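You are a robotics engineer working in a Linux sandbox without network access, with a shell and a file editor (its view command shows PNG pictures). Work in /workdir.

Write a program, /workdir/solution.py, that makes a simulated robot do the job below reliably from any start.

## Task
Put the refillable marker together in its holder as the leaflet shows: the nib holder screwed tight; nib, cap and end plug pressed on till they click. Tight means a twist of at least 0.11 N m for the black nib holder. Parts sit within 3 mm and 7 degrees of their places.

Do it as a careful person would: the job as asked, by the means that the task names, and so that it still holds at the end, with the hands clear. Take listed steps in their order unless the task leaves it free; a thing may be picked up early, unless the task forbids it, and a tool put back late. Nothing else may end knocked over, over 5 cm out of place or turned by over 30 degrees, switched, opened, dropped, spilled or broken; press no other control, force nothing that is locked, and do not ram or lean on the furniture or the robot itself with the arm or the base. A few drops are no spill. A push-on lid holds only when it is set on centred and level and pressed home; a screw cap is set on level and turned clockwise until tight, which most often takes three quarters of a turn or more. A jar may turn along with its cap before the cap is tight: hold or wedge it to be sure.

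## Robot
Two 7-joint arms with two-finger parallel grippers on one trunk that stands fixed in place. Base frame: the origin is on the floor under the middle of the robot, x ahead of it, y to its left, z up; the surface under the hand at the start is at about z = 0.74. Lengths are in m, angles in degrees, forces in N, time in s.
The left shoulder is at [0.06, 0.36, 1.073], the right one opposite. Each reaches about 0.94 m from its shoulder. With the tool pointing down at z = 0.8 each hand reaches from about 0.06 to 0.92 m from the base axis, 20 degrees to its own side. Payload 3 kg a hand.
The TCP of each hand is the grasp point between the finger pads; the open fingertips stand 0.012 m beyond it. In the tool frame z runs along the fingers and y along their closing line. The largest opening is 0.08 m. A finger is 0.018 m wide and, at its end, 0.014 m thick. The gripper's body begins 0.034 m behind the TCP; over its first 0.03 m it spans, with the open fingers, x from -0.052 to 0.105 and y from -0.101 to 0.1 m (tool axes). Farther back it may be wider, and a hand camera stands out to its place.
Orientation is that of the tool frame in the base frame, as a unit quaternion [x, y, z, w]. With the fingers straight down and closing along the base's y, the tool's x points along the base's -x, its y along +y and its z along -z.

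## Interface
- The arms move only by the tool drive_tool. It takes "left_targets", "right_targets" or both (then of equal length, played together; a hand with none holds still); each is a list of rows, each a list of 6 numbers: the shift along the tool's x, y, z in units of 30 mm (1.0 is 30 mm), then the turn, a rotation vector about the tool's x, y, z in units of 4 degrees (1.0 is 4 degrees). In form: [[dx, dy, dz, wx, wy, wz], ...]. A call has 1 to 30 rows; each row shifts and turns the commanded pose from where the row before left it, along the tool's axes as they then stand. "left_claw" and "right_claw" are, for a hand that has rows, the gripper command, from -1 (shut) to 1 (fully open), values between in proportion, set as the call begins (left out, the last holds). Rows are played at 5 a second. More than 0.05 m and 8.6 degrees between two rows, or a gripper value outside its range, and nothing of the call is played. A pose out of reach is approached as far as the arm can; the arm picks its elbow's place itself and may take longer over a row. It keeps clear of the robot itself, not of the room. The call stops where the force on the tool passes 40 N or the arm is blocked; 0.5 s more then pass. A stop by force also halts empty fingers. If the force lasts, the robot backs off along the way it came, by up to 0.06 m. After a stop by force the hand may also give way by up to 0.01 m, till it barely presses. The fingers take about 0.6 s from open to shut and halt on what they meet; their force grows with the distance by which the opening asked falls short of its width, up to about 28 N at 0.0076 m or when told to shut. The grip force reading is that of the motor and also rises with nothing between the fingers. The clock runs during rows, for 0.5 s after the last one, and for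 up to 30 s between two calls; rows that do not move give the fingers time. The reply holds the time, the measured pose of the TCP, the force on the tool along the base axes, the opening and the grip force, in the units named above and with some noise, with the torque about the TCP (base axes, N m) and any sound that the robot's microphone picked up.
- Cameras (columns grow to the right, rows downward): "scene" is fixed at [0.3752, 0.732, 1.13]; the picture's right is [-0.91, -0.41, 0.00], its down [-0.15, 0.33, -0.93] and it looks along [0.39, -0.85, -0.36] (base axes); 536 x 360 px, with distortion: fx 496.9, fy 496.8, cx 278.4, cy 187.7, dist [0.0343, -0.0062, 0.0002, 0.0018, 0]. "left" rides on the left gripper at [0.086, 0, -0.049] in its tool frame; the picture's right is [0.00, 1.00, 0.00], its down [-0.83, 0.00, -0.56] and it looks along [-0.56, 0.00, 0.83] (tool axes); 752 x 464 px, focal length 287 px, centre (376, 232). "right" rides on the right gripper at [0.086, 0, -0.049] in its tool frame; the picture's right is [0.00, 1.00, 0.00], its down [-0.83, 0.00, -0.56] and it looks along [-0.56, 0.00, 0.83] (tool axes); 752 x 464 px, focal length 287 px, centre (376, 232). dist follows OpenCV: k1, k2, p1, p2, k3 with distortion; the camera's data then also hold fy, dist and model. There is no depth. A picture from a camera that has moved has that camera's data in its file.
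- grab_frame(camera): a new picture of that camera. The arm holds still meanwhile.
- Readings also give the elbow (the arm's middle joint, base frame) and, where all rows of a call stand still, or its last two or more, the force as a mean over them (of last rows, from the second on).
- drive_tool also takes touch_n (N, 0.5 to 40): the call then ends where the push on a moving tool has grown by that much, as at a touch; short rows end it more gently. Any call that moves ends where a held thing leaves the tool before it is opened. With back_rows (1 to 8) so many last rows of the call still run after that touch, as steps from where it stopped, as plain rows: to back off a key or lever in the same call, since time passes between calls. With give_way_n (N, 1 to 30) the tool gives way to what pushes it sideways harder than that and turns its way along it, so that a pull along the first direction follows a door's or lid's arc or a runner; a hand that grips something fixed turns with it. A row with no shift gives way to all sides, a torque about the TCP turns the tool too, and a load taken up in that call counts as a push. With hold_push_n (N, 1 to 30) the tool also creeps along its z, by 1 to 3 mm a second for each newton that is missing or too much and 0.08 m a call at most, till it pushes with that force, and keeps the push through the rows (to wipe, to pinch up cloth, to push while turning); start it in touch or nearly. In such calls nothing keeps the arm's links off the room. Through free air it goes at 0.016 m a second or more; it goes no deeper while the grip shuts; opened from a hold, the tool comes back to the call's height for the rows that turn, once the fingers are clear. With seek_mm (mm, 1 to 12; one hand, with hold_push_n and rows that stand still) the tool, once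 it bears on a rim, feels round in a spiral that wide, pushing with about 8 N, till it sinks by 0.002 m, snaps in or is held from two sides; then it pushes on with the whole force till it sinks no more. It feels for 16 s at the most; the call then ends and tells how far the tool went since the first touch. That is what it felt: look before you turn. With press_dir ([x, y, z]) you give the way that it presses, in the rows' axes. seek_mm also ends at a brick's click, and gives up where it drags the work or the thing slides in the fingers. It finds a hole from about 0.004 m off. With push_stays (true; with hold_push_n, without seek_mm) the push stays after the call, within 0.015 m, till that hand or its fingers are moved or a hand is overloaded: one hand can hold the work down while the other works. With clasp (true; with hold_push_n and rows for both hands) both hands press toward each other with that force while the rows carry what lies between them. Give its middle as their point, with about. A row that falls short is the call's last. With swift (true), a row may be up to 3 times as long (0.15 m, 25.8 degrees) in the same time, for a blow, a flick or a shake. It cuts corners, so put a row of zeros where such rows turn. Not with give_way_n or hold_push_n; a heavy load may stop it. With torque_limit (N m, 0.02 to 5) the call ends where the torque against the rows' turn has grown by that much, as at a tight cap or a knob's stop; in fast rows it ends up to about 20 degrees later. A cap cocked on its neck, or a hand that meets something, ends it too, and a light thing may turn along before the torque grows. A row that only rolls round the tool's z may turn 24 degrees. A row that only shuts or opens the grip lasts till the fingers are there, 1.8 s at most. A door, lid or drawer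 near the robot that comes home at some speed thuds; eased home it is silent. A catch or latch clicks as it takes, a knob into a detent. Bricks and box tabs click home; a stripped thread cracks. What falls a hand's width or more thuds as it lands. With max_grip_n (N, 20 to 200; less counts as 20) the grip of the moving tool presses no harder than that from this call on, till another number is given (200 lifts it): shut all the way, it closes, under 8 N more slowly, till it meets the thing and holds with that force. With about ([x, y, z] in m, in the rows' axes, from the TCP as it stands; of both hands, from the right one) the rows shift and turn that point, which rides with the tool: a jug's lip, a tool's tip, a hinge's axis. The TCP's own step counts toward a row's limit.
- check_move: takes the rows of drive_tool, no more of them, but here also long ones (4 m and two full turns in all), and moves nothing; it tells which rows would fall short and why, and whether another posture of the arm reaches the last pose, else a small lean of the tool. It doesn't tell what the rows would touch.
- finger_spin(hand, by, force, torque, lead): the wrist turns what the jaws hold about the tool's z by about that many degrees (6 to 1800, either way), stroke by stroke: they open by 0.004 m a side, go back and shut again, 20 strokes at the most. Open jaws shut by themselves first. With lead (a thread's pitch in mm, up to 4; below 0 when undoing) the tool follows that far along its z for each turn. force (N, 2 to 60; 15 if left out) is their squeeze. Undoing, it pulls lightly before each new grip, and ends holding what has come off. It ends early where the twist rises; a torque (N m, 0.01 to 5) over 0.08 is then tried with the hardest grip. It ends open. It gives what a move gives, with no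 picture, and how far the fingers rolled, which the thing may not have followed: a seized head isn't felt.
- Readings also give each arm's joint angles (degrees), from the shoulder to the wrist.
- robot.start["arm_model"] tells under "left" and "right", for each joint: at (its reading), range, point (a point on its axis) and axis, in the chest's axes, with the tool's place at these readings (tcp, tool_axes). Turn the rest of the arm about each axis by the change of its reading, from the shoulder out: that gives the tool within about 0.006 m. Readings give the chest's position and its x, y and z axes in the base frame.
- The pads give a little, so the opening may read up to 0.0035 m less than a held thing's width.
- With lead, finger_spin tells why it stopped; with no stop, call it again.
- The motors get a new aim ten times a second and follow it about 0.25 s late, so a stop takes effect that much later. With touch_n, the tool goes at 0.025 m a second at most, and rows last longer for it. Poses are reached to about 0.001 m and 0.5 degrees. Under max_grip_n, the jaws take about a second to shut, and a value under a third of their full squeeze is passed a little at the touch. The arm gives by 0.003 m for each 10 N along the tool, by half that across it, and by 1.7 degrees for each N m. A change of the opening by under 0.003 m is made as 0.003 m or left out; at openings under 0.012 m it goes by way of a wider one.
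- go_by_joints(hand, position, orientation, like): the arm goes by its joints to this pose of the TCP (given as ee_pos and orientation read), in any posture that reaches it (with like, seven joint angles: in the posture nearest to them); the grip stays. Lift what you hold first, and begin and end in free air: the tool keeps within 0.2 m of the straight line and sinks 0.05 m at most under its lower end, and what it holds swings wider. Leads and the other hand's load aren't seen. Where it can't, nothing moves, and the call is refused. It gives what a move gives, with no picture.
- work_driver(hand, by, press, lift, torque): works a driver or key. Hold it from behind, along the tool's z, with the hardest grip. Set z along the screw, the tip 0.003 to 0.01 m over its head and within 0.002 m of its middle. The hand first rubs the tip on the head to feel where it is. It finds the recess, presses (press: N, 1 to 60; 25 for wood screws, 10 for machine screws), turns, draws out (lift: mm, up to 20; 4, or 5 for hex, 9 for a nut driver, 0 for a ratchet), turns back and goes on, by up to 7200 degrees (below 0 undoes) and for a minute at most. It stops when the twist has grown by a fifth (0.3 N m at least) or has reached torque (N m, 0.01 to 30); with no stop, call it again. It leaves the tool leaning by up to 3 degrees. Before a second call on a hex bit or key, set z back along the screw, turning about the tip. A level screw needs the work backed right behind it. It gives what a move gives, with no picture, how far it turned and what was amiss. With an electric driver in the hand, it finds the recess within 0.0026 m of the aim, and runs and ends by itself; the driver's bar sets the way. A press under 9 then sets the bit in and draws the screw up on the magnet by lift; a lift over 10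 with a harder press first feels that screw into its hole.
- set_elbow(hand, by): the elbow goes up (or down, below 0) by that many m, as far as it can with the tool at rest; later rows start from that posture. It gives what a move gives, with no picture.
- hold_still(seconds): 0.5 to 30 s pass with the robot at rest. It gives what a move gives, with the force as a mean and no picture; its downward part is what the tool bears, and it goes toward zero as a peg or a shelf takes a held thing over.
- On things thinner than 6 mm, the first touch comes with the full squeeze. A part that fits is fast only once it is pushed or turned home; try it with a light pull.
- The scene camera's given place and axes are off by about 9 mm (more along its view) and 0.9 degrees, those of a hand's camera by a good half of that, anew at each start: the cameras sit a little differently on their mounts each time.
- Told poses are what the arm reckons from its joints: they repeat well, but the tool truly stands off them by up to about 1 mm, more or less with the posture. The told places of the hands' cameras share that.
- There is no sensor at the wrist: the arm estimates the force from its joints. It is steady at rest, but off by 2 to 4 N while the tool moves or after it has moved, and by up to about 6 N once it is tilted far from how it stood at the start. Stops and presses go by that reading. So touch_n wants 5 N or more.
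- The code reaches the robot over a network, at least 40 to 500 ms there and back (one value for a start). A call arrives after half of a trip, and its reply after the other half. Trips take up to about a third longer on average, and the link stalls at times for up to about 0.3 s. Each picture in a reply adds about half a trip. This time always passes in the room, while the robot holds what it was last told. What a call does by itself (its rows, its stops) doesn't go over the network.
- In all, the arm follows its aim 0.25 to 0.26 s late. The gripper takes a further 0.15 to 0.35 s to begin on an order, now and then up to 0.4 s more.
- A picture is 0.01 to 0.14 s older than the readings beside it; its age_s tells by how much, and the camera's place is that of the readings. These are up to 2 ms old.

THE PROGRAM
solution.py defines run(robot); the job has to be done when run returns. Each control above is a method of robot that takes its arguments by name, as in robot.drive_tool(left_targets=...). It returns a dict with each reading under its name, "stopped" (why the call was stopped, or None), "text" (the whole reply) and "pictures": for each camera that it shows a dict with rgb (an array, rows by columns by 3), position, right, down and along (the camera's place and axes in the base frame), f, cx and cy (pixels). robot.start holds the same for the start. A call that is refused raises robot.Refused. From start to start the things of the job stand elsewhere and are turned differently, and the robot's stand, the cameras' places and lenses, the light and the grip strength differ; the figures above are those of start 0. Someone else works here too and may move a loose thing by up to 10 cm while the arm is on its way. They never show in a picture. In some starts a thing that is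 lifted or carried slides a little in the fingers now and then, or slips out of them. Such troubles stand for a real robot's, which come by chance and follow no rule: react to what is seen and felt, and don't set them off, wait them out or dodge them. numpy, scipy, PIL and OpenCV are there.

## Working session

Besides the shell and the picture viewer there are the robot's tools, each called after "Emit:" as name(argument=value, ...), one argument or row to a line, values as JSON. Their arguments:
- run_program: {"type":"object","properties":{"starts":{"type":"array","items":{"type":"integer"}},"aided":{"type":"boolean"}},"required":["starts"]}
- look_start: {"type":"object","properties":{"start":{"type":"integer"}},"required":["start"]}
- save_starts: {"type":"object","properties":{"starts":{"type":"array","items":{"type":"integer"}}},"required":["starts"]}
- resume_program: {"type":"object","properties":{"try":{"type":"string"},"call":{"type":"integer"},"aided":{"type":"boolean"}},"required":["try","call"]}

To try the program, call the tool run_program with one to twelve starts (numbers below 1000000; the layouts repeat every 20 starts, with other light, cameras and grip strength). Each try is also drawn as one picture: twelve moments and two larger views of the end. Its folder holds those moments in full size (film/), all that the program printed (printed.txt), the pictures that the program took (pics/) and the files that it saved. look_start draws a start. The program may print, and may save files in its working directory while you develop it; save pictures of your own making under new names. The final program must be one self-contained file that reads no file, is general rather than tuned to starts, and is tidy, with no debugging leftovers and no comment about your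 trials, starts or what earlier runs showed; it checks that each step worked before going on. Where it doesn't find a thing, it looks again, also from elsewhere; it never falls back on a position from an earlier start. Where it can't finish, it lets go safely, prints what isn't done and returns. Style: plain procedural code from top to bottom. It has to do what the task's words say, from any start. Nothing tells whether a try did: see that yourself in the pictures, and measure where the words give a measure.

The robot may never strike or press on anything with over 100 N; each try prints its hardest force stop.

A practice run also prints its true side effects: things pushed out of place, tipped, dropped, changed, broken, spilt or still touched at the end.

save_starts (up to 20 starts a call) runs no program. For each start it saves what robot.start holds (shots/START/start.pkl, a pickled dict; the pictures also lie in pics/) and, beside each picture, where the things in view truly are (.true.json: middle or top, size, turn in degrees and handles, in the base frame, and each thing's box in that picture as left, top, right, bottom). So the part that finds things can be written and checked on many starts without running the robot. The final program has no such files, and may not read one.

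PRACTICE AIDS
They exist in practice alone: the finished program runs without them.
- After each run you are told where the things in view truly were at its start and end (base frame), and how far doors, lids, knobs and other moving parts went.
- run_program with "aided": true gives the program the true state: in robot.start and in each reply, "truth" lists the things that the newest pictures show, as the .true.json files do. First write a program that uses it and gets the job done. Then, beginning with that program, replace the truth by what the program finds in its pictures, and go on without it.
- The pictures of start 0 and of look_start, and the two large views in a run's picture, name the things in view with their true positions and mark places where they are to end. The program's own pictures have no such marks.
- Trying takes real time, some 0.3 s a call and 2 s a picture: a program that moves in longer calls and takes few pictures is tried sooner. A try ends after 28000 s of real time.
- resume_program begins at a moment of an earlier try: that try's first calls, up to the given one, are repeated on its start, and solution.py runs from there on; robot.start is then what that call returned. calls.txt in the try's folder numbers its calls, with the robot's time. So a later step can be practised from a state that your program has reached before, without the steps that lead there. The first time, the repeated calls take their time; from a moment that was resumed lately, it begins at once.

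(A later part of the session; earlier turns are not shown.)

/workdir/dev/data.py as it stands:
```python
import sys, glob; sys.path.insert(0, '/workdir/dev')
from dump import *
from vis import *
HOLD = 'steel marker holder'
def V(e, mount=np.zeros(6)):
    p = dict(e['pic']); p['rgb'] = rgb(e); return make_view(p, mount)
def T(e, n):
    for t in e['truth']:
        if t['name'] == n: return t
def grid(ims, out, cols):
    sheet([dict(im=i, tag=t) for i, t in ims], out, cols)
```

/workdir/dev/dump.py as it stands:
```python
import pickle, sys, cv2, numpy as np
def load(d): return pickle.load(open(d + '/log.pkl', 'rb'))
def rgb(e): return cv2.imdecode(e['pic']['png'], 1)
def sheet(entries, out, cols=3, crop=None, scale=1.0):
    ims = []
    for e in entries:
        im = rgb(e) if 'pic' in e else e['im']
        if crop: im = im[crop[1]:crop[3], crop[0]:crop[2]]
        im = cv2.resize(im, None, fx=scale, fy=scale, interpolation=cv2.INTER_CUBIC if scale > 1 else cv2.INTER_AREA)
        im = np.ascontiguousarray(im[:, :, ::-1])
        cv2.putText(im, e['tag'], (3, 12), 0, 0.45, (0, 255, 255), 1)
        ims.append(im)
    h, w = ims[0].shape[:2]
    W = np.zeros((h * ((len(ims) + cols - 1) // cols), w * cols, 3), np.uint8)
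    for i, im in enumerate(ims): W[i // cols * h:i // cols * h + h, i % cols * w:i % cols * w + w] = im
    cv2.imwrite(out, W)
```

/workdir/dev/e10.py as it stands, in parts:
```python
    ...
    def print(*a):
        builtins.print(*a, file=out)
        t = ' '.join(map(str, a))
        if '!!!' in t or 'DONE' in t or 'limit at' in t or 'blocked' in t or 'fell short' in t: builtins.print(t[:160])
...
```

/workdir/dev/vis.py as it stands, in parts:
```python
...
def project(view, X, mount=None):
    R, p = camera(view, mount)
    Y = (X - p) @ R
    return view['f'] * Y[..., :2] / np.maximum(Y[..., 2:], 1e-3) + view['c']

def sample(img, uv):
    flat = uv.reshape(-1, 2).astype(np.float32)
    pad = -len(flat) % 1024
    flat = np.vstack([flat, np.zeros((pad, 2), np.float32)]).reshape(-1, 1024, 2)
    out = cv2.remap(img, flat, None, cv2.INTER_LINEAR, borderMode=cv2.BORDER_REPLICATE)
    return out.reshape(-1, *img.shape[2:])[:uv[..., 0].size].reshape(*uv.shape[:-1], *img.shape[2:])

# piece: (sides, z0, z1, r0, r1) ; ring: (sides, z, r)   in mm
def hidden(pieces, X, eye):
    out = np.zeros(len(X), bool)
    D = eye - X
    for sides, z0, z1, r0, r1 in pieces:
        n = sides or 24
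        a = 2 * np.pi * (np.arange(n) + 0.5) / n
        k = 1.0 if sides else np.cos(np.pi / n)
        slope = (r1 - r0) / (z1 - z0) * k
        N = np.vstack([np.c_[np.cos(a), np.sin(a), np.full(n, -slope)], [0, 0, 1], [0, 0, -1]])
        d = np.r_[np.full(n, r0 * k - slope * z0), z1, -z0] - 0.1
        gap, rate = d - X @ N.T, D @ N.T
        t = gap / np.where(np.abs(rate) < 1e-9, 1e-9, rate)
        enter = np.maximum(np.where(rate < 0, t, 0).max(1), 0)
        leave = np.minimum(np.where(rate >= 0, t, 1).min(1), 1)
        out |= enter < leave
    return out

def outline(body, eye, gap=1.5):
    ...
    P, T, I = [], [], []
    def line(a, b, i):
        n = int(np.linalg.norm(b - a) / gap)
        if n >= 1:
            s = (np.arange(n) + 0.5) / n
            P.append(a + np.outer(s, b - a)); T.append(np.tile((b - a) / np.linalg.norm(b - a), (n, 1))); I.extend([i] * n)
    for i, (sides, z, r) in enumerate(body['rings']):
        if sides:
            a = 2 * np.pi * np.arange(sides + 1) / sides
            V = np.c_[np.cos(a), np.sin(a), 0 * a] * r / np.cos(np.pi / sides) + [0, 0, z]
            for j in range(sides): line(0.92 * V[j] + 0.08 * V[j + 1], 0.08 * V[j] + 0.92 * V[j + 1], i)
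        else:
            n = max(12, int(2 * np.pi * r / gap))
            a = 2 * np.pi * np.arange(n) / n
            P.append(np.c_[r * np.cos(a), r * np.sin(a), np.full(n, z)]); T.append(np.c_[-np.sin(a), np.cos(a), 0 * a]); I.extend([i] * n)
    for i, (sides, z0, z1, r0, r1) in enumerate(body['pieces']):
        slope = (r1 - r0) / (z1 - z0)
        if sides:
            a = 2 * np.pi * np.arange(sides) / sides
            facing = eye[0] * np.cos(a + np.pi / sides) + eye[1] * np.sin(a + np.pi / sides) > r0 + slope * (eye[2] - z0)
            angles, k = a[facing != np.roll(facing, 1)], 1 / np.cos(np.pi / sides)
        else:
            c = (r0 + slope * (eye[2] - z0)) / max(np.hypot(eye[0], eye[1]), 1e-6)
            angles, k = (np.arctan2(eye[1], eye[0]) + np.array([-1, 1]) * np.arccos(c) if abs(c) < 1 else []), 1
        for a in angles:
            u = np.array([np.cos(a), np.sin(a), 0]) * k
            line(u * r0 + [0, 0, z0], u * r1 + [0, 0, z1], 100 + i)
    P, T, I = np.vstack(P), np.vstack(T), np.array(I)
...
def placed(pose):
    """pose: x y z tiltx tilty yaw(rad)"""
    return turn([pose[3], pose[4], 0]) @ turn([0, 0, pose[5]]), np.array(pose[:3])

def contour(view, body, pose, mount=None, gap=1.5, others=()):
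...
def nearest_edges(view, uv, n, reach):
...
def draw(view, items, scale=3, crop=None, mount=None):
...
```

View /workdir/m1.png

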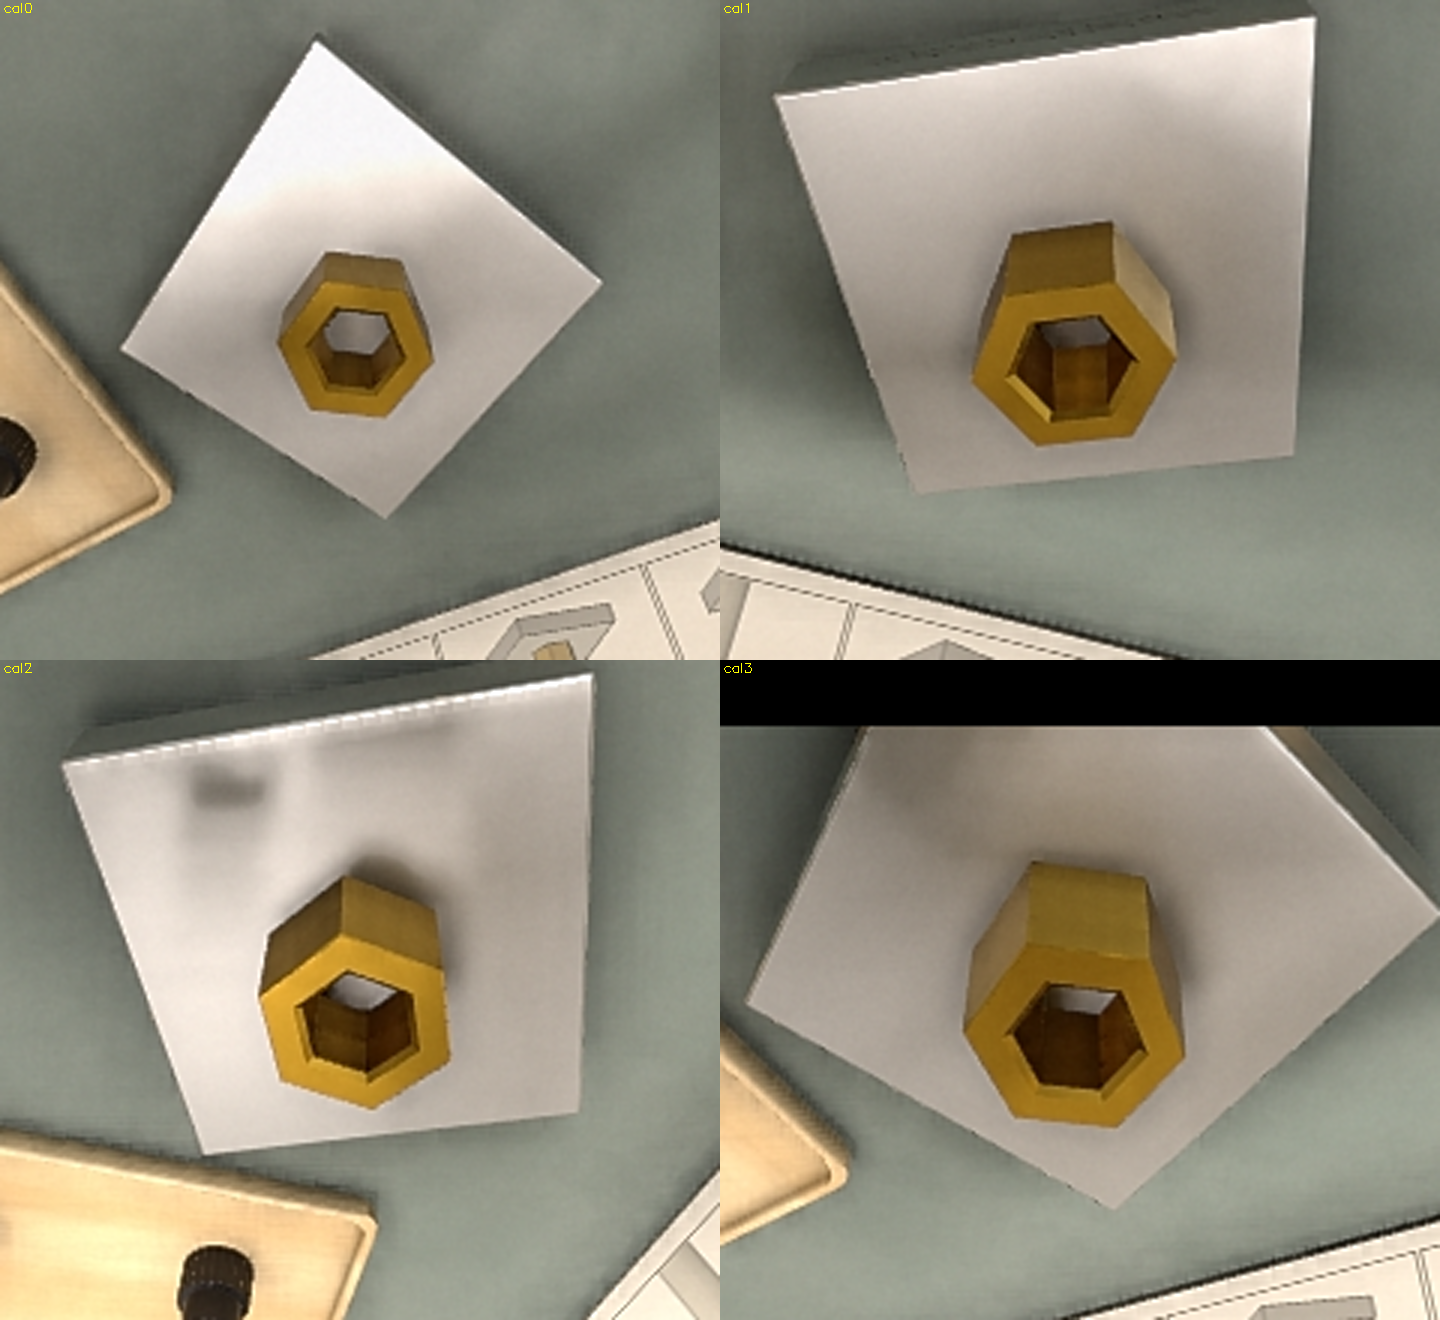

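```bash
cd /workdir && python - <<'EOF'
s=open('dev/vis.py').read()
s=s.replace("# piece:","def corners(n):\n    return 2 * np.pi * (np.arange(n) + 0.5 * (n == 4)) / n\n\n# piece:")
s=s.replace("a = 2 * np.pi * (np.arange(n) + 0.5) / n\n        k = 1.0","a = corners(n) + np.pi / n\n        k = 1.0")
s=s.replace("a = 2 * np.pi * np.arange(sides + 1) / sides","a = np.r_[corners(sides), corners(sides)[0]]")
s=s.replace("a = 2 * np.pi * np.arange(sides) / sides\n            facing","a = corners(sides)\n            facing")
s+='''
def edge_score(view, X, n, cap=14.0):
    """X: (..., N, 3), n: (N, 2)"""
    uv = project(view, X)
    g = np.linalg.norm(sample(view['img'], uv + n) - sample(view['img'], uv - n), axis=-1) / 2
    return np.minimum(g / cap, 1).mean(-1)

def search(view, body, pose, shifts, others=(), gap=3.0):
    P, uv, n, I = contour(view, body, pose, gap=gap, others=others)
    if len(P) < 8: return np.array(pose, float), 0.0
    R, t = placed(pose)
    score = edge_score(view, (P @ R.T / 1000 + t) + shifts[:, None], n)
    k = score.argmax()
    return np.r_[t + shifts[k], pose[3:]], score[k]

def square(half, step):
    g = np.arange(-half, half + step / 2, step)
    return np.array([[x, y, 0] for x in g for y in g])

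def refine(views, body, pose, sigma, mount_sigma=None, reaches=(3, 2, 2, 1.5, 1.5), others=(), prior=None, verbose=False):
    x = np.r_[pose, views[0]['mount']].astype(float)
    x0 = x.copy()
    if prior is not None: x0[:6] = prior
    if mount_sigma is not None: x0[6:] = 0
    sig = np.r_[sigma, np.zeros(6) if mount_sigma is None else mount_sigma]
    free = np.flatnonzero(sig)
    for reach in reaches:
        found = []
        for v in views:
            P, uv, n, I = contour(v, body, x[:6], x[6:], others=others)
            if len(P) == 0: continue
            off, w = nearest_edges(v, uv, n, reach)
            found.append((v, P / 1000, uv + off[:, None] * n, n, w, I))
        def misfit(x):
            R, t = placed(x[:6])
            return np.concatenate([((project(v, P @ R.T + t, x[6:]) - goal) * n).sum(1) for v, P, goal, n, w, I in found])
        w = np.concatenate([f[4] for f in found])
        for _ in range(3):
            r = misfit(x)
            J = np.array([(misfit(x + 1e-5 * np.eye(12)[k]) - r) / 1e-5 for k in free]).T * sig[free]
            W = w / (1 + (r / (0.25 * reach)) ** 2) ** 2 / 1.5 ** 2
            x[free] -= sig[free] * np.linalg.solve(J.T @ (W[:, None] * J) + np.eye(len(free)), J.T @ (W * r) + (x - x0)[free] / sig[free])
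    r = misfit(x)
    quality = float(np.mean(w * (np.abs(r) < 0.8)))
    if verbose: return x[:6], x[6:], quality, r, w, np.concatenate([f[5] for f in found])
    return x[:6], x[6:], quality
'''
open('dev/vis.py','w').write(s)
EOF
cat > dev/cal1.py <<'EOF'
from data import *
import time
def holder(a=50, zt=22, ro=18, ri=12, zs=48):
    return dict(pieces=[(4, 0, zt, a, a), (6, zt, zs, ro, ro)], rings=[(4, zt, a), (6, zt, ro), (6, zs, ro), (6, zs, ri)])
MS = [0.004] * 3 + [0.01] * 3
def calibrate(views, body, pose):
    # per-view search, then linear start for the mount
    x = np.r_[pose, np.zeros(6)]
    obs = []
    for v in views:
        p, s = search(v, body, pose, square(0.014, 0.001))
        p, _, q = refine([v], body, p, [.01, .01, .01, 0, 0, .05])
        P, uv, n, I = contour(v, body, p, gap=6)
        obs.append((v, P / 1000, uv))
    from scipy.optimize import least_squares
    sig = np.r_[.05, .05, 1e-5, 1e-5, 1e-5, .3, MS]
    def res(y):
        R, t = placed((x + y * sig)[:6])
        return np.r_[np.concatenate([(project(v, P @ R.T + t, (y * sig)[6:]) - uv).ravel() for v, P, uv in obs]) / 3, y]
    y = least_squares(res, np.zeros(12)).x
    x = x + y * sig
    for v in views: v['mount'] = x[6:]
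    return refine(views, body, x[:6], [.05, .05, 0, 0, 0, .3], MS)
if __name__ == '__main__':
    L = load('runs/011_start107')
    es = L[0:5]; t = T(es[1], HOLD)
    views = [V(e) for e in es]
    t0 = time.time()
    pose, m, q = calibrate(views, holder(), np.r_[t['centre'][:2], 0.74, 0, 0, np.radians(t['yaw'])])
    print(pose, m, q, time.time() - t0)
    grid([(draw(v, [(holder(), pose)], 3, (640, 600), m), '') for v in views[1:]], 'm1.png', 2)
EOF
cd dev && ln -sfn ../runs runs; cd .. && PYTHONPATH=dev python dev/cal1.py
```

```text
Traceback (most recent call last):
  File "/workdir/dev/cal1.py", line 1, in <module>
    from data import *
  File "/workdir/dev/data.py", line 2, in <module>
    from dump import *
  File "/workdir/dev/dump.py", line 1, in <module>
    import pickle, sys, cv2, numpy as np
ModuleNotFoundError: No module named 'cv2'
```

View /workdir/m1.png

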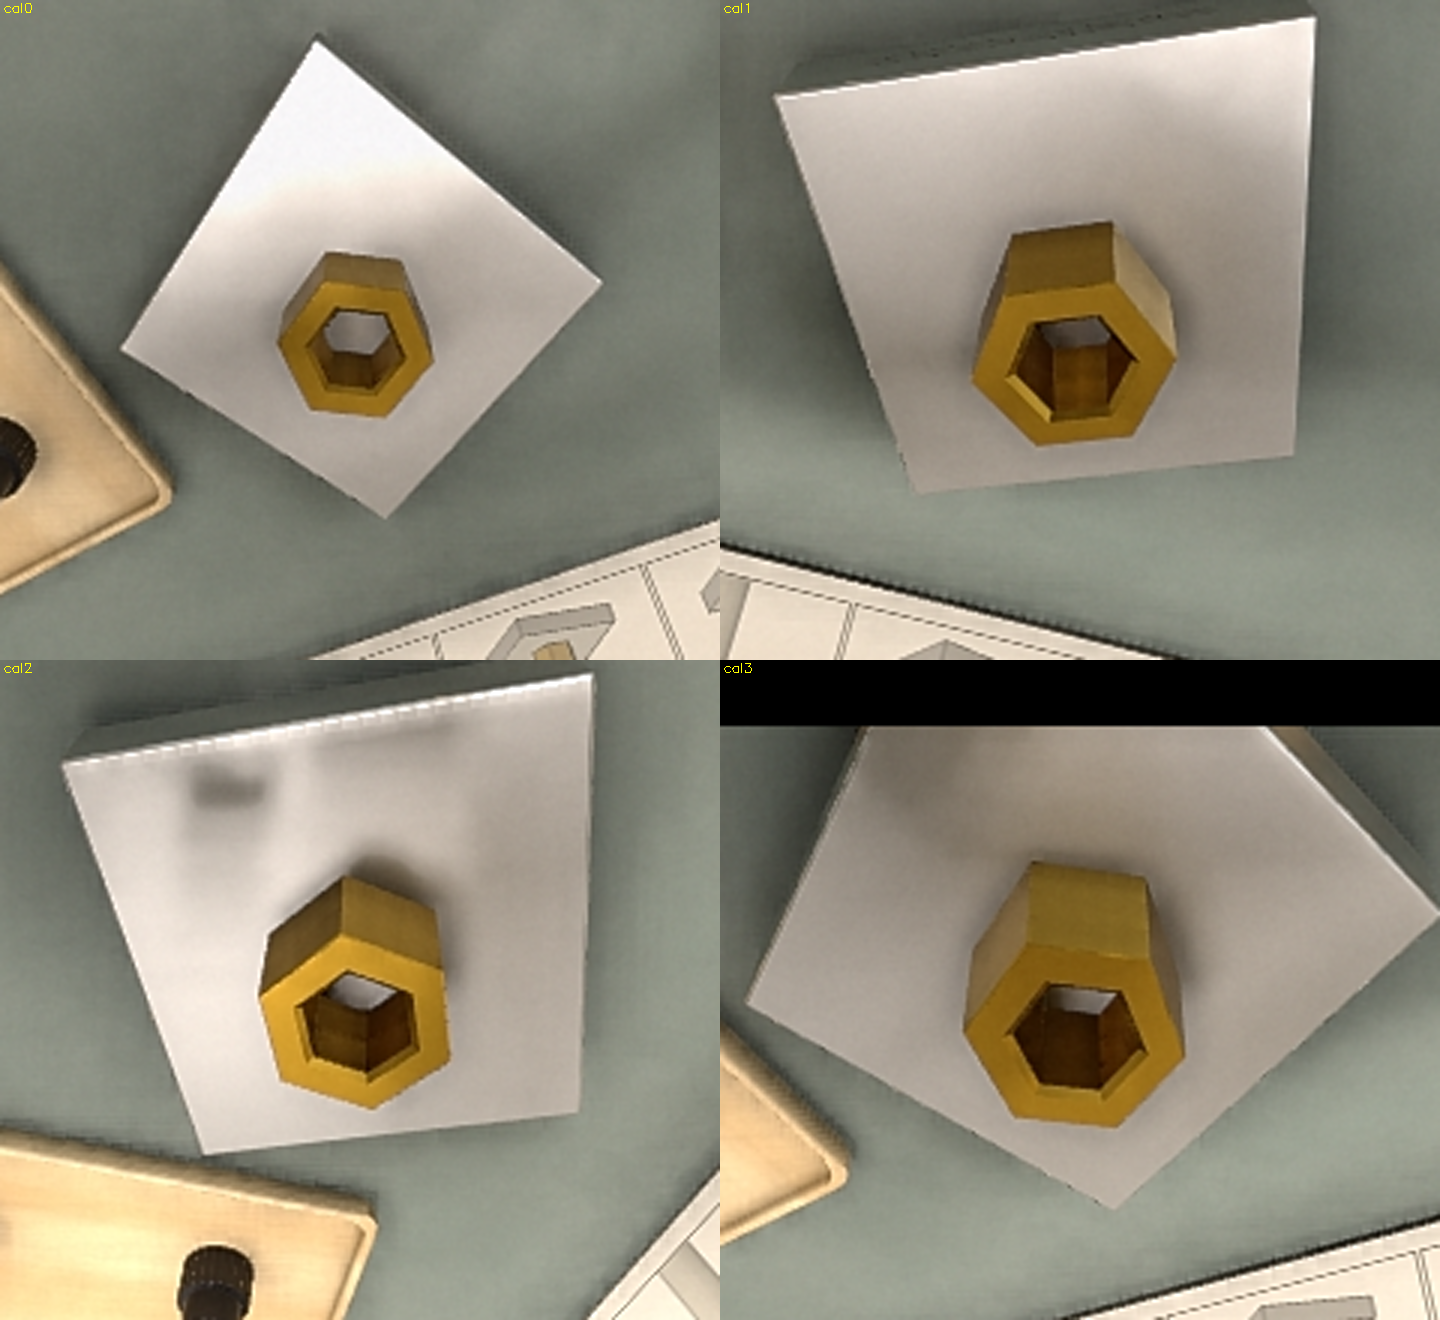

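```bash
cd /workdir && rm dev/runs; sed -i 's/3, (640, 600), m/2, (440, 400), m/; s/m1.png., 2)/m1.png'"'"', 4)/' dev/cal1.py; python dev/cal1.py
```

```text
[ 6.94544001e-01 -2.97995308e-03  7.39999695e-01  7.61444744e-10
 -2.61755829e-09 -1.16473132e+00] [ 8.48344428e-04  8.04308749e-05 -5.54488039e-03 -4.52255727e-03
  4.24011052e-03 -1.08869786e-03] 0.8491438627243042 0.29631543159484863
```

View /workdir/m1.png

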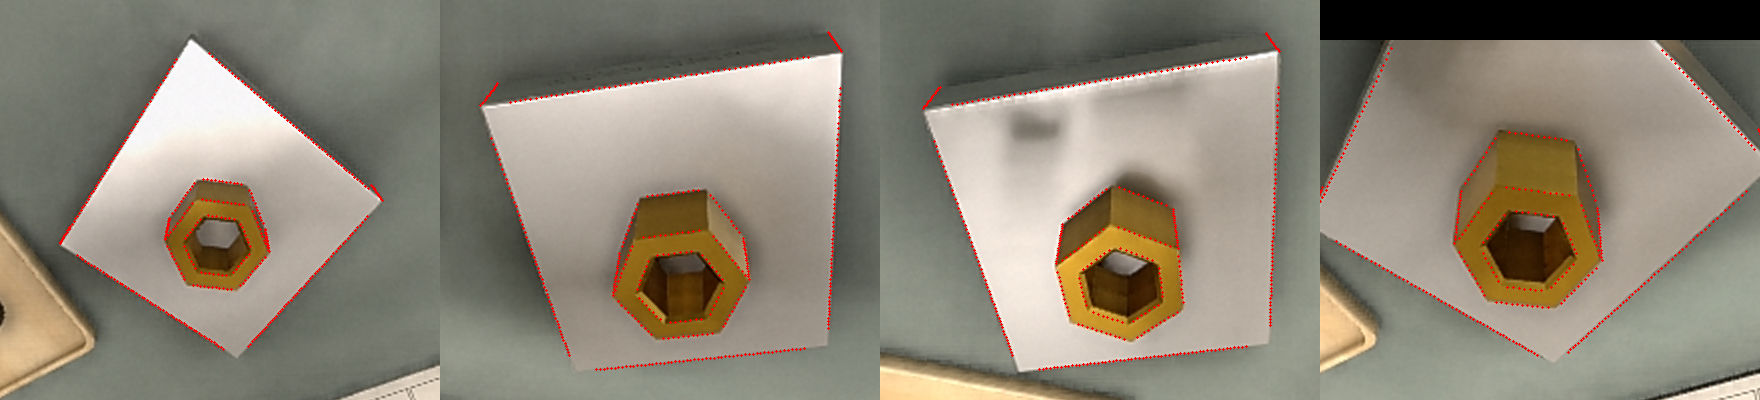

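```bash
cd /workdir && cat > dev/shape.py <<'EOF'
from data import *
def shape_terms(views, body, pose, sigma, mount_sigma=None, reach=2, others=()):
    """normal equations for (dr, dz) of each ring and dr of each piece, with pose (and mount) marginalised"""
    nr, npc = len(body['rings']), len(body['pieces'])
    x = np.r_[pose, views[0]['mount']]
    sig = np.r_[sigma, np.zeros(6) if mount_sigma is None else mount_sigma]; free = np.flatnonzero(sig)
    Js, Jp, rs, ws, cnt, st = [], [], [], [], np.zeros(nr + npc), np.zeros(nr + npc)
    for v in views:
        P, uv, n, I = contour(v, body, pose, others=others)
        if not len(P): continue
        off, w = nearest_edges(v, uv, n, reach)
        def pr(x, P):
            R, t = placed(x[:6]); return (project(v, P / 1000 @ R.T + t, x[6:]) * n).sum(1)
        b = pr(x, P)
        Jp.append(np.array([(pr(x + 1e-5 * np.eye(12)[k], P) - b) / 1e-5 for k in free]).T * sig[free])
        rr = np.array([body['rings'][i][2] if i < 100 else max(body['pieces'][i - 100][3:5]) for i in I])
        dr = (pr(x, P * np.c_[1 + 0.01 / rr, 1 + 0.01 / rr, 1 + 0 * rr]) - b) / 0.01
        dz = (pr(x, P + [0, 0, 0.01]) - b) / 0.01
        J = np.zeros((len(P), 2 * nr + npc))
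        for j, i in enumerate(I):
            if i < 100: J[j, 2 * i] = dr[j]; J[j, 2 * i + 1] = dz[j]
            else: J[j, 2 * nr + i - 100] = dr[j]
            k = i if i < 100 else nr + i - 100
            cnt[k] += 1; st[k] += w[j] * (abs(off[j]) < 0.8)
        Js.append(J); rs.append(off); ws.append(w / (1 + (off / (0.4 * reach)) ** 2) ** 2)
    Js, Jp, r, w = np.vstack(Js), np.vstack(Jp), np.concatenate(rs), np.concatenate(ws)
    A = np.linalg.inv(Jp.T @ (w[:, None] * Jp) + np.eye(len(free)) * 2); B = Js.T @ (w[:, None] * Jp)
    return Js.T @ (w[:, None] * Js) - B @ A @ B.T, Js.T @ (w * r) - B @ A @ (Jp.T @ (w * r)), cnt, st
def report(body, terms, lam=30):
    H, g, cnt, st = (sum(t[k] for t in terms) for k in range(4))
    d = np.linalg.solve(H + lam * np.eye(len(g)), g); nr = len(body['rings'])
    for i, (s, z, r) in enumerate(body['rings']):
        print('  ring', (s, z, r), '-> z %.2f r %.2f' % (z + d[2 * i + 1], r + d[2 * i]), 'n', int(cnt[i] / len(terms)), 'q %.2f' % (st[i] / max(cnt[i], 1)))
    for i, p in enumerate(body['pieces']):
        print('  piece', p, '-> dr %.2f' % d[2 * nr + i], 'n', int(cnt[nr + i] / len(terms)), 'q %.2f' % (st[nr + i] / max(cnt[nr + i], 1)))
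EOF
cat > dev/cal2.py <<'EOF'
from cal1 import *
from shape import *
np.set_printoptions(precision=2, suppress=True, linewidth=200)
B = holder(a=50, zt=22, ro=18, ri=12, zs=48)
terms = []; M = {}
stack = dict(pieces=[(0, 22, 115, 12, 12), (0, 115, 142, 8, 8)])
for d in sorted(glob.glob('runs/011_*')):
    L = load(d)
    for h in ('left', 'right'):
        es = [e for e in L if e['hand'] == h and e['tag'].startswith(('cal', 'survey'))]
        t = T(es[1], HOLD); p0 = np.r_[t['centre'][:2], 0.74, 0, 0, np.radians(t['yaw'])]
        b = dict(B, screens=stack['pieces'] if h == 'right' else [])
        views = [V(e) for e in es]
        pose, m, q = calibrate(views, b, p0)
        for v in views: v['mount'] = m
        terms.append(shape_terms(views, b, pose, [.05, .05, 0, 0, 0, .3], MS))
        ind = [refine([v], b, pose, [.01, .01, 0, 0, 0, .1], reaches=(2, 1.5))[0][:2] - pose[:2] for v in views]
        print(d[-8:], h[0], (pose - p0)[:2] * 1000, np.degrees(pose - p0)[5].round(1), m[:3] * 1000, np.degrees(m[3:]), 'q %.2f' % q, np.linalg.norm(ind, axis=1) * 1000)
        M[d, h] = m, pose
report(B, terms)
pickle.dump(M, open('dev/mounts.pkl', 'wb'))
EOF
python dev/cal2.py
```

```text
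start100 l [-0.46  0.84] 0.5 [ 1.26  2.24 -5.37] [-0.46 -0.02  0.38] q 0.69 [0.12 0.7  0.03 1.   0.59]
start100 r [ 0.1  -1.16] -0.1 [-5.39  4.52  1.24] [-0.18 -0.26  0.17] q 0.85 [0.17 0.15 0.06 0.12 0.57]
start101 l [-0.39  0.39] 0.4 [-1.55  1.53 -3.83] [-0.34  0.74 -0.22] q 0.86 [0.21 0.05 0.06 0.05 0.61]
start101 r [-0.21  1.07] 0.6 [ 0.05 -1.46 -7.98] [-0.24 -0.57 -0.06] q 0.90 [0.11 0.47 0.04 0.08 0.19]
start102 l [ 0.27 -0.98] -0.7 [ 0.01 -0.5   9.76] [-0.03  0.34  0.12] q 0.85 [0.08 0.35 0.26 0.02 0.53]
start102 r [-0.53 -0.38] -0.2 [ 4.73  7.34 -5.99] [ 0.02  0.14 -0.51] q 0.83 [0.22 0.69 0.04 0.16 0.05]
start103 l [-0.66 -5.34] -1.2 [ 3.85 -0.76 -1.18] [-0.12 -0.61 -0.08] q 0.29 [0.24 0.63 0.23 0.   0.3 ]
start103 r [-0.25  0.82] -1.0 [-2.95 -0.03 -9.55] [-0.13 -0.61  0.43] q 0.84 [0.03 0.13 0.06 0.03 0.36]
start104 l [3.5  1.09] -1.2 [ 4.43  0.89 -2.75] [-0.34 -0.58  0.97] q 0.36 [0.02 0.57 0.21 0.05 0.29]
start104 r [-0.63  0.96] -0.3 [-2.06  1.49 -6.7 ] [-0.08 -0.35 -0.07] q 0.87 [0.68 0.14 0.18 0.03 0.5 ]
start106 l [-0.48  1.01] 0.5 [-3.55 -3.4  -6.76] [-0.83  0.66 -0.84] q 0.30 [0.27 0.07 0.16 0.14 0.26]
start106 r [-0.38 -0.64] -0.6 [-4.57  3.99  3.04] [ 0.33 -0.51 -0.02] q 0.76 [0.04 0.27 0.08 0.05 0.98]
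start107 l [0.54 0.02] 0.3 [ 0.85  0.08 -5.54] [-0.26  0.24 -0.06] q 0.85 [0.11 0.08 0.07 0.02 0.59]
start107 r [ 0.93 -0.4 ] -0.0 [-1.06  0.34 -8.46] [-0.64 -0.24  0.15] q 0.87 [0.08 0.14 0.06 0.06 0.08]
start108 l [-0.13  0.92] 0.3 [-0.19  0.36 10.41] [ 0.37  0.21 -0.54] q 0.83 [0.09 0.16 0.07 0.08 0.54]
start108 r [0.1  0.38] 0.2 [2.46 3.56 3.09] [-0.05 -0.27  0.05] q 0.81 [0.11 0.06 0.09 0.02 0.34]
start109 l [1.11 0.19] -0.1 [ 2.72  2.53 -2.45] [0.24 0.21 0.04] q 0.76 [0.   0.12 0.06 0.03 0.14]
start109 r [1.24 0.37] -0.0 [ 2.95 -2.22 -2.46] [-0.47 -0.05 -0.16] q 0.91 [0.13 0.53 0.02 0.04 0.16]
start110 l [0.31 1.24] 0.7 [-3.01  2.92  0.83] [ 0.45  0.42 -0.85] q 0.77 [0.16 0.23 0.05 0.12 0.84]
start110 r [-0.09  0.19] 0.2 [-0.73 -5.12 -3.58] [-0.11 -0.76  0.25] q 0.87 [0.22 0.14 0.05 0.06 0.63]
start111 l [1.33 0.74] -0.2 [ 2.95 -0.55 -5.9 ] [ 0.41  0.42 -0.32] q 0.78 [0.21 0.25 0.14 0.07 1.04]
start111 r [0.69 0.15] -0.7 [ -0.02   0.41 -16.74] [ 0.44 -0.54  0.58] q 0.87 [0.12 0.35 0.05 0.16 0.21]
_start37 l [0.18 1.53] 0.4 [3.35 3.08 0.62] [-0.39  0.2  -0.62] q 0.82 [0.23 0.19 0.05 0.12 0.6 ]
_start37 r [-0.56 -0.31] -0.0 [  6.27   1.37 -13.06] [ 0.37 -0.16 -0.09] q 0.88 [0.1  0.14 0.36 0.05 0.18]
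  ring (4, 22, 50) -> z 21.52 r 49.80 n 984 q 0.84
  ring (6, 22, 18) -> z 22.03 r 17.93 n 150 q 0.68
  ring (6, 48, 18) -> z 47.64 r 17.89 n 288 q 0.74
  ring (6, 48, 12) -> z 47.92 r 11.83 n 163 q 0.59
  piece (4, 0, 22, 50, 50) -> dr -0.22 n 122 q 0.46
  piece (6, 22, 48, 18, 18) -> dr -0.08 n 170 q 0.77
```

```bash
cd /workdir && cat > dev/cal3.py <<'EOF'
from cal1 import *
from scipy.optimize import least_squares
np.set_printoptions(precision=2, suppress=True, linewidth=200)
B = holder(a=49.8, zt=21.8, ro=17.9, ri=11.85, zs=47.9)
M = pickle.load(open('dev/mounts.pkl', 'rb'))
stack = dict(pieces=[(0, 22, 115, 12, 12), (0, 115, 142, 8, 8)])
for d in sorted(glob.glob('runs/011_*'))[:12]:
    L = load(d)
    for h in ('right',):
        es = [e for e in L if e['hand'] == h and e['tag'].startswith(('cal', 'survey'))]
        b = dict(B, screens=stack['pieces'] if h == 'right' else [])
        m, pose = M[d, h]
        views = [V(e, m) for e in es]
        found = []
        for v in views:
            p = refine([v], b, pose, [.002, .002, .002, .005, .005, .01], reaches=(2, 1.5))[0]
            P, uv, n, I = contour(v, b, p); off, w = nearest_edges(v, uv, n, 1.5)
            found.append((v, P / 1000, uv + off[:, None] * n, n, w * (abs(off) < 1)))
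        out = []
        for mode in (0, 1, 2):
            def res(y):
                R, t = placed(pose + np.r_[y[:2] * 1e-3, 0, 0, 0, y[2] * 1e-2]); rr = []
                for k, (v, P, g, n, w) in enumerate(found):
                    uv = project(v, P @ R.T + t + (y[11 + 3 * k:14 + 3 * k] * 1e-3 if mode == 2 else 0), m + y[3:9] * 1e-3) - v['c']
                    if mode: uv = uv * (1 + y[9] * 0.01 + y[10] * 0.01 * (uv ** 2).sum(1, keepdims=True) / 287 ** 2)
                    rr.append(((uv + v['c'] - g) * n).sum(1) * w)
                return np.r_[np.concatenate(rr), y[:11] * 0.05, y[11:] * 3]
            s = least_squares(res, np.zeros(26))
            out.append('rms %.3f' % np.sqrt(np.mean(s.fun ** 2)) + (' f %.2f k %.2f' % tuple(s.x[9:11]) if mode else ''))
        print(d[-8:], out, s.x[3:6], s.x[11:])
EOF
python dev/cal3.py
```

```text
start100 ['rms 0.334', 'rms 0.332 f 0.10 k 0.31', 'rms 0.274 f 0.40 k -0.18'] [-0.39 -1.52  0.12] [ 0.12  0.07  0.15  0.37  0.16 -0.23 -0.07  0.02 -0.12 -0.12 -0.07  0.35 -0.3  -0.18 -0.33]
start101 ['rms 0.332', 'rms 0.326 f 0.18 k 0.50', 'rms 0.273 f 0.02 k 0.03'] [-0.1  -1.32  0.04] [ 0.04  0.13 -0.03  0.44  0.1   0.2  -0.22 -0.01  0.03 -0.18 -0.06 -0.11 -0.07 -0.17 -0.21]
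start102 ['rms 0.374', 'rms 0.359 f 0.99 k 0.26', 'rms 0.278 f 0.60 k -0.18'] [-0.96 -0.95 -0.38] [ 0.02  0.31  0.05  0.56  0.17 -0.   -0.23 -0.06  0.28 -0.2  -0.25 -0.21 -0.15 -0.17 -0.28]
start103 ['rms 0.355', 'rms 0.346 f -0.31 k 0.57', 'rms 0.322 f 0.19 k 0.28'] [ 0.59 -0.89 -0.19] [-0.15 -0.22 -0.11  0.23  0.19  0.11 -0.14  0.01 -0.14  0.05  0.18  0.31  0.01 -0.16 -0.23]
start104 ['rms 0.343', 'rms 0.338 f -0.22 k -0.30', 'rms 0.256 f 0.29 k -0.22'] [-0.71 -1.44  0.08] [ 0.21  0.3   0.17  0.19  0.24 -0.03 -0.19  0.11 -0.1  -0.22 -0.16  0.07  0.01 -0.49 -0.28]
start106 ['rms 0.428', 'rms 0.412 f -0.76 k 0.42', 'rms 0.295 f 0.41 k 0.02'] [-0.69 -1.29  0.18] [ 0.1  -0.   -0.07  0.33  0.5   0.01  0.05 -0.01  0.01 -0.04 -0.13  0.12 -0.45 -0.36 -0.35]
start107 ['rms 0.326', 'rms 0.324 f 0.14 k -0.41', 'rms 0.300 f 0.47 k 0.13'] [-0.45 -0.54 -0.09] [ 0.   -0.08  0.05 -0.08  0.17 -0.15 -0.04 -0.13 -0.08 -0.12  0.01  0.23  0.24  0.03  0.01]
start108 ['rms 0.380', 'rms 0.378 f 0.02 k 0.29', 'rms 0.351 f 0.21 k 0.38'] [ 0.09 -0.16  0.13] [-0.36 -0.21 -0.14  0.13  0.04  0.05  0.02 -0.1   0.17  0.19  0.01  0.29  0.02  0.25 -0.27]
start109 ['rms 0.299', 'rms 0.294 f 0.44 k 0.58', 'rms 0.256 f 0.10 k 0.04'] [-0.44 -0.76  0.64] [ 0.07  0.14  0.05  0.31 -0.02  0.16 -0.17  0.04 -0.08 -0.14 -0.05 -0.05 -0.07 -0.1  -0.18]
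start110 ['rms 0.322', 'rms 0.318 f 0.32 k 0.31', 'rms 0.261 f 0.20 k -0.17'] [ 0.19 -0.36  0.49] [-0.25 -0.19 -0.08  0.26 -0.01 -0.01  0.12 -0.06 -0.16  0.22  0.09  0.01 -0.37  0.17  0.2 ]
start111 ['rms 0.330', 'rms 0.321 f 0.57 k 1.12', 'rms 0.276 f 0.79 k 1.11'] [-0.44 -1.07 -1.73] [ 0.22  0.16  0.05  0.33  0.17  0.08 -0.27 -0.07  0.06 -0.38 -0.02 -0.21  0.1  -0.25 -0.1 ]
_start37 ['rms 0.299', 'rms 0.297 f 0.24 k -0.09', 'rms 0.282 f 0.19 k -0.13'] [ 0.36 -1.14  0.22] [-0.01 -0.04  0.02  0.18  0.03 -0.15 -0.02  0.02  0.07  0.01  0.07  0.06 -0.17 -0.08 -0.02]
```

```bash
cd /workdir && cat > dev/fing.py <<'EOF'
from data import *
M = pickle.load(open('dev/mounts.pkl', 'rb'))
CAM_R = np.array([[0, 1, 0], [-0.829, 0, -0.559], [-0.559, 0, 0.829]]).T
d = 'runs/011_start107'; L = load(d)
for e in L[:3]:
    Rt = Rot.from_quat(e['last']['left_orientation']).as_matrix(); v = V(e)
    print(np.round(Rt.T @ v['told'][0], 4).tolist(), Rt.T @ (v['told'][1] - e['last']['left_ee_pos']), e['last']['left_opening'])
ims = []
for e in [L[1], L[2], [e for e in L if e['tag'] == 'teal collar:above'][0]]:
    v = V(e, M[d, 'left'][0]); Rt = Rot.from_quat(e['last']['left_orientation']).as_matrix(); p = np.array(e['last']['left_ee_pos']); w = e['last']['left_opening'] / 2
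    im = cv2.resize((255 * (v['rgb'] / 255.) ** 0.6).astype(np.uint8), None, fx=5, fy=5, interpolation=cv2.INTER_CUBIC)
    for s in (-1, 1):
        for x in (-0.009, 0.009):
            for y in (w, w + 0.014):
                for z in (-0.012, 0.012):
                    u = project(v, Rt @ [x, s * y, z] + p)
                    cv2.circle(im, tuple(((u + 0.5) * 5).astype(int)), 3, (255, 0, 0) if x > 0 else (0, 0, 255), -1)
    for s in (-1, 1):
        u = project(v, Rt @ [0, s * (w + 0.007), 0] + p).astype(int)
        ims.append((im[310 * 5:440 * 5, (u[0] - 55) * 5:(u[0] + 55) * 5], e['tag']))
grid([ims[0], ims[3], ims[5]], 'm1.png', 3)
EOF
python dev/fing.py
```

```text
[[-0.0023, -0.8271, -0.5622], [1.0, -0.0014, -0.0019], [0.0008, -0.5622, 0.8271]] [ 8.52953639e-02  6.57250028e-05 -4.75296389e-02] 0.08
[[-0.0014, -0.8266, -0.5628], [1.0, -0.0008, -0.0012], [0.0006, -0.5628, 0.8266]] [ 0.08571481  0.00038198 -0.04813456] 0.08
[[-0.0024, -0.8278, -0.561], [1.0, -0.0007, -0.0032], [0.0023, -0.561, 0.8278]] [ 0.08558126  0.00029216 -0.04801722] 0.08
```

View /workdir/m1.png

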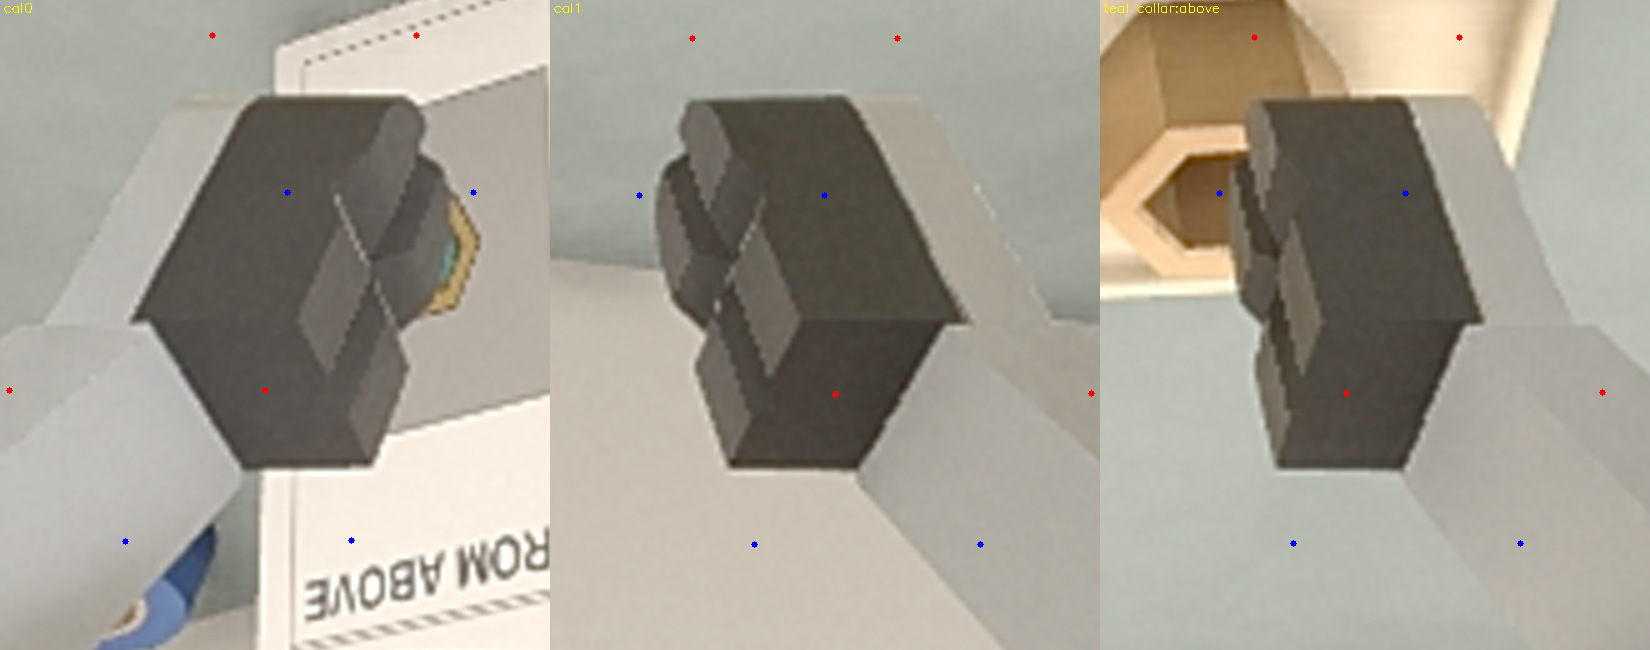

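```bash
cd /workdir && cat > dev/fing2.py <<'EOF'
from data import *
from scipy.optimize import least_squares
np.set_printoptions(precision=5, suppress=True, linewidth=200)
A = []
for s in range(20):
    r = pickle.load(open(f'shots/{s}/start.pkl', 'rb'))
    for h in ('left', 'right'):
        P = r['pictures'][h]; Rt = Rot.from_quat(r[h + '_orientation']).as_matrix()
        A.append(np.r_[Rt.T @ (np.array(P['position']) - r[h + '_ee_pos']), Rt.T @ P['along'], Rt.T @ P['right']])
print(np.mean(A, 0), np.std(A, 0)); a = np.mean(A, 0); print(np.degrees(np.arctan2(-a[3], a[5])))
M = pickle.load(open('dev/mounts.pkl', 'rb'))
d = 'runs/011_start107'; e = load(d)[2]; v = V(e, M[d, 'left'][0])
Rt = Rot.from_quat(e['last']['left_orientation']).as_matrix(); p = v['told'][1] - Rt @ a[:3]
def pr(X): return project(v, Rt @ np.array(X) / 1000 + p)
u0 = int(pr([0, 47, 0])[0]) - 55
px = lambda x, y: np.array([(x - 550) / 5 + u0 - 0.5, y / 5 + 310 - 0.5])
def res(q):
    a, b, t, t2, ti, zt = q
    return np.r_[pr([a, 40 + t, -b]) - px(968, 321), pr([-a, 40 + t2, -b]) - px(857, 469), pr([a, 40 + t2, -b]) - px(945, 321), pr([-a, 40 + ti, -b]) - px(730, 467), pr([a, 40 + t, zt]) - px(850, 97)]
s = least_squares(res, [7, 8, 8, 8, 0, 8]); print(s.x, s.fun)
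EOF
python dev/fing2.py
```

```text
[ 0.08621 -0.00004 -0.0486  -0.5623   0.00024  0.82694  0.00009  1.      -0.00023] [0.00051 0.00056 0.00072 0.00072 0.00086 0.00048 0.00095 0.      0.00094]
34.21482789510538
[ 8.67312  7.96411  9.31255  8.10131 -0.15424  7.53488] [-0.54704  0.0945   0.15502 -0.15719 -0.13867  0.09502  0.00006  0.24862  0.63141 -0.31316]
```

```bash
cd /workdir && cat > dev/fing3.py <<'EOF'
from data import *
np.set_printoptions(precision=2, suppress=True, linewidth=200)
for d in sorted(glob.glob('runs/011_*'))[:4]:
    L = load(d)
    for h in ('left', 'right'):
        for tags in (('grip', 'screw'), ('above', 'cal', 'high'), ('pre', 'over')):
            A = []
            for e in L:
                if e['hand'] == h and any(t in e['tag'] for t in tags):
                    P = e['pic']; Rt = Rot.from_quat(e['last'][h + '_orientation']).as_matrix()
                    A.append(Rt.T @ (np.array(P['position']) - e['last'][h + '_ee_pos']) * 1000)
            print(d[-4:], h, tags[0], np.mean(A, 0), np.std(A, 0))
for s in range(6):
    r = pickle.load(open(f'shots/{s}/start.pkl', 'rb'))
    print([Rot.from_quat(r[h + '_orientation']).as_matrix().T @ (np.array(r['pictures'][h]['position']) - r[h + '_ee_pos']) * 1000 for h in ('left', 'right')])
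EOF
python dev/fing3.py
```

```text
t100 left grip [ 85.4    0.33 -48.01] [0.11 0.13 0.11]
t100 left above [ 85.82   0.5  -47.8 ] [0.42 0.23 0.29]
t100 left pre [ 85.7    0.49 -48.09] [0.37 0.2  0.25]
t100 right grip [ 85.25   0.41 -49.24] [0.13 0.22 0.24]
t100 right above [ 85.23   0.04 -48.78] [0.28 0.37 0.4 ]
t100 right pre [ 85.19   0.12 -49.19] [0.25 0.3  0.15]
t101 left grip [ 86.49   0.66 -47.95] [0.12 0.16 0.17]
t101 left above [ 86.75   0.31 -47.92] [0.28 0.48 0.41]
t101 left pre [ 86.57   0.59 -47.88] [0.37 0.33 0.14]
t101 right grip [ 86.13   0.92 -49.23] [0.19 0.2  0.12]
t101 right above [ 85.76   0.86 -49.33] [0.47 0.17 0.27]
t101 right pre [ 85.91   0.82 -49.1 ] [0.33 0.2  0.27]
t102 left grip [ 85.67  -0.64 -48.12] [0.08 0.05 0.1 ]
t102 left above [ 85.67  -0.59 -47.8 ] [0.27 0.12 0.4 ]
t102 left pre [ 85.49  -0.56 -48.08] [0.23 0.23 0.25]
t102 right grip [ 86.37  -0.9  -49.12] [0.22 0.1  0.12]
t102 right above [ 86.76  -0.53 -49.03] [0.28 0.35 0.31]
t102 right pre [ 86.85  -0.81 -49.11] [0.18 0.22 0.43]
t103 left grip [ 85.97   0.44 -48.06] [0.23 0.09 0.09]
t103 left above [ 86.19   0.37 -48.07] [0.27 0.44 0.47]
t103 left pre [ 86.1    0.39 -48.2 ] [0.24 0.18 0.14]
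t103 right grip [ 85.84   0.58 -49.23] [0.27 0.15 0.12]
t103 right above [ 85.79   0.41 -49.15] [0.36 0.36 0.28]
t103 right pre [ 85.69   0.49 -49.24] [0.16 0.24 0.09]
[array([ 86.7,   0.4, -48.1]), array([ 86.4 ,   0.75, -49.5 ])]
[array([ 85.5,  -0.4, -48.3]), array([ 85.6,  -0.8, -49.3])]
[array([ 85.8 ,  -0.33, -48.2 ]), array([ 86.4 ,  -0.3 , -49.37])]
[array([ 86.4,  -0.7, -47.7]), array([ 86.9 ,  -0.63, -49.1 ])]
[array([ 86.7,   0.2, -48.2]), array([ 86. ,   0.7, -49.5])]
[array([ 86.2,   0.5, -48.1]), array([ 85.9,   0.5, -49.4])]
```

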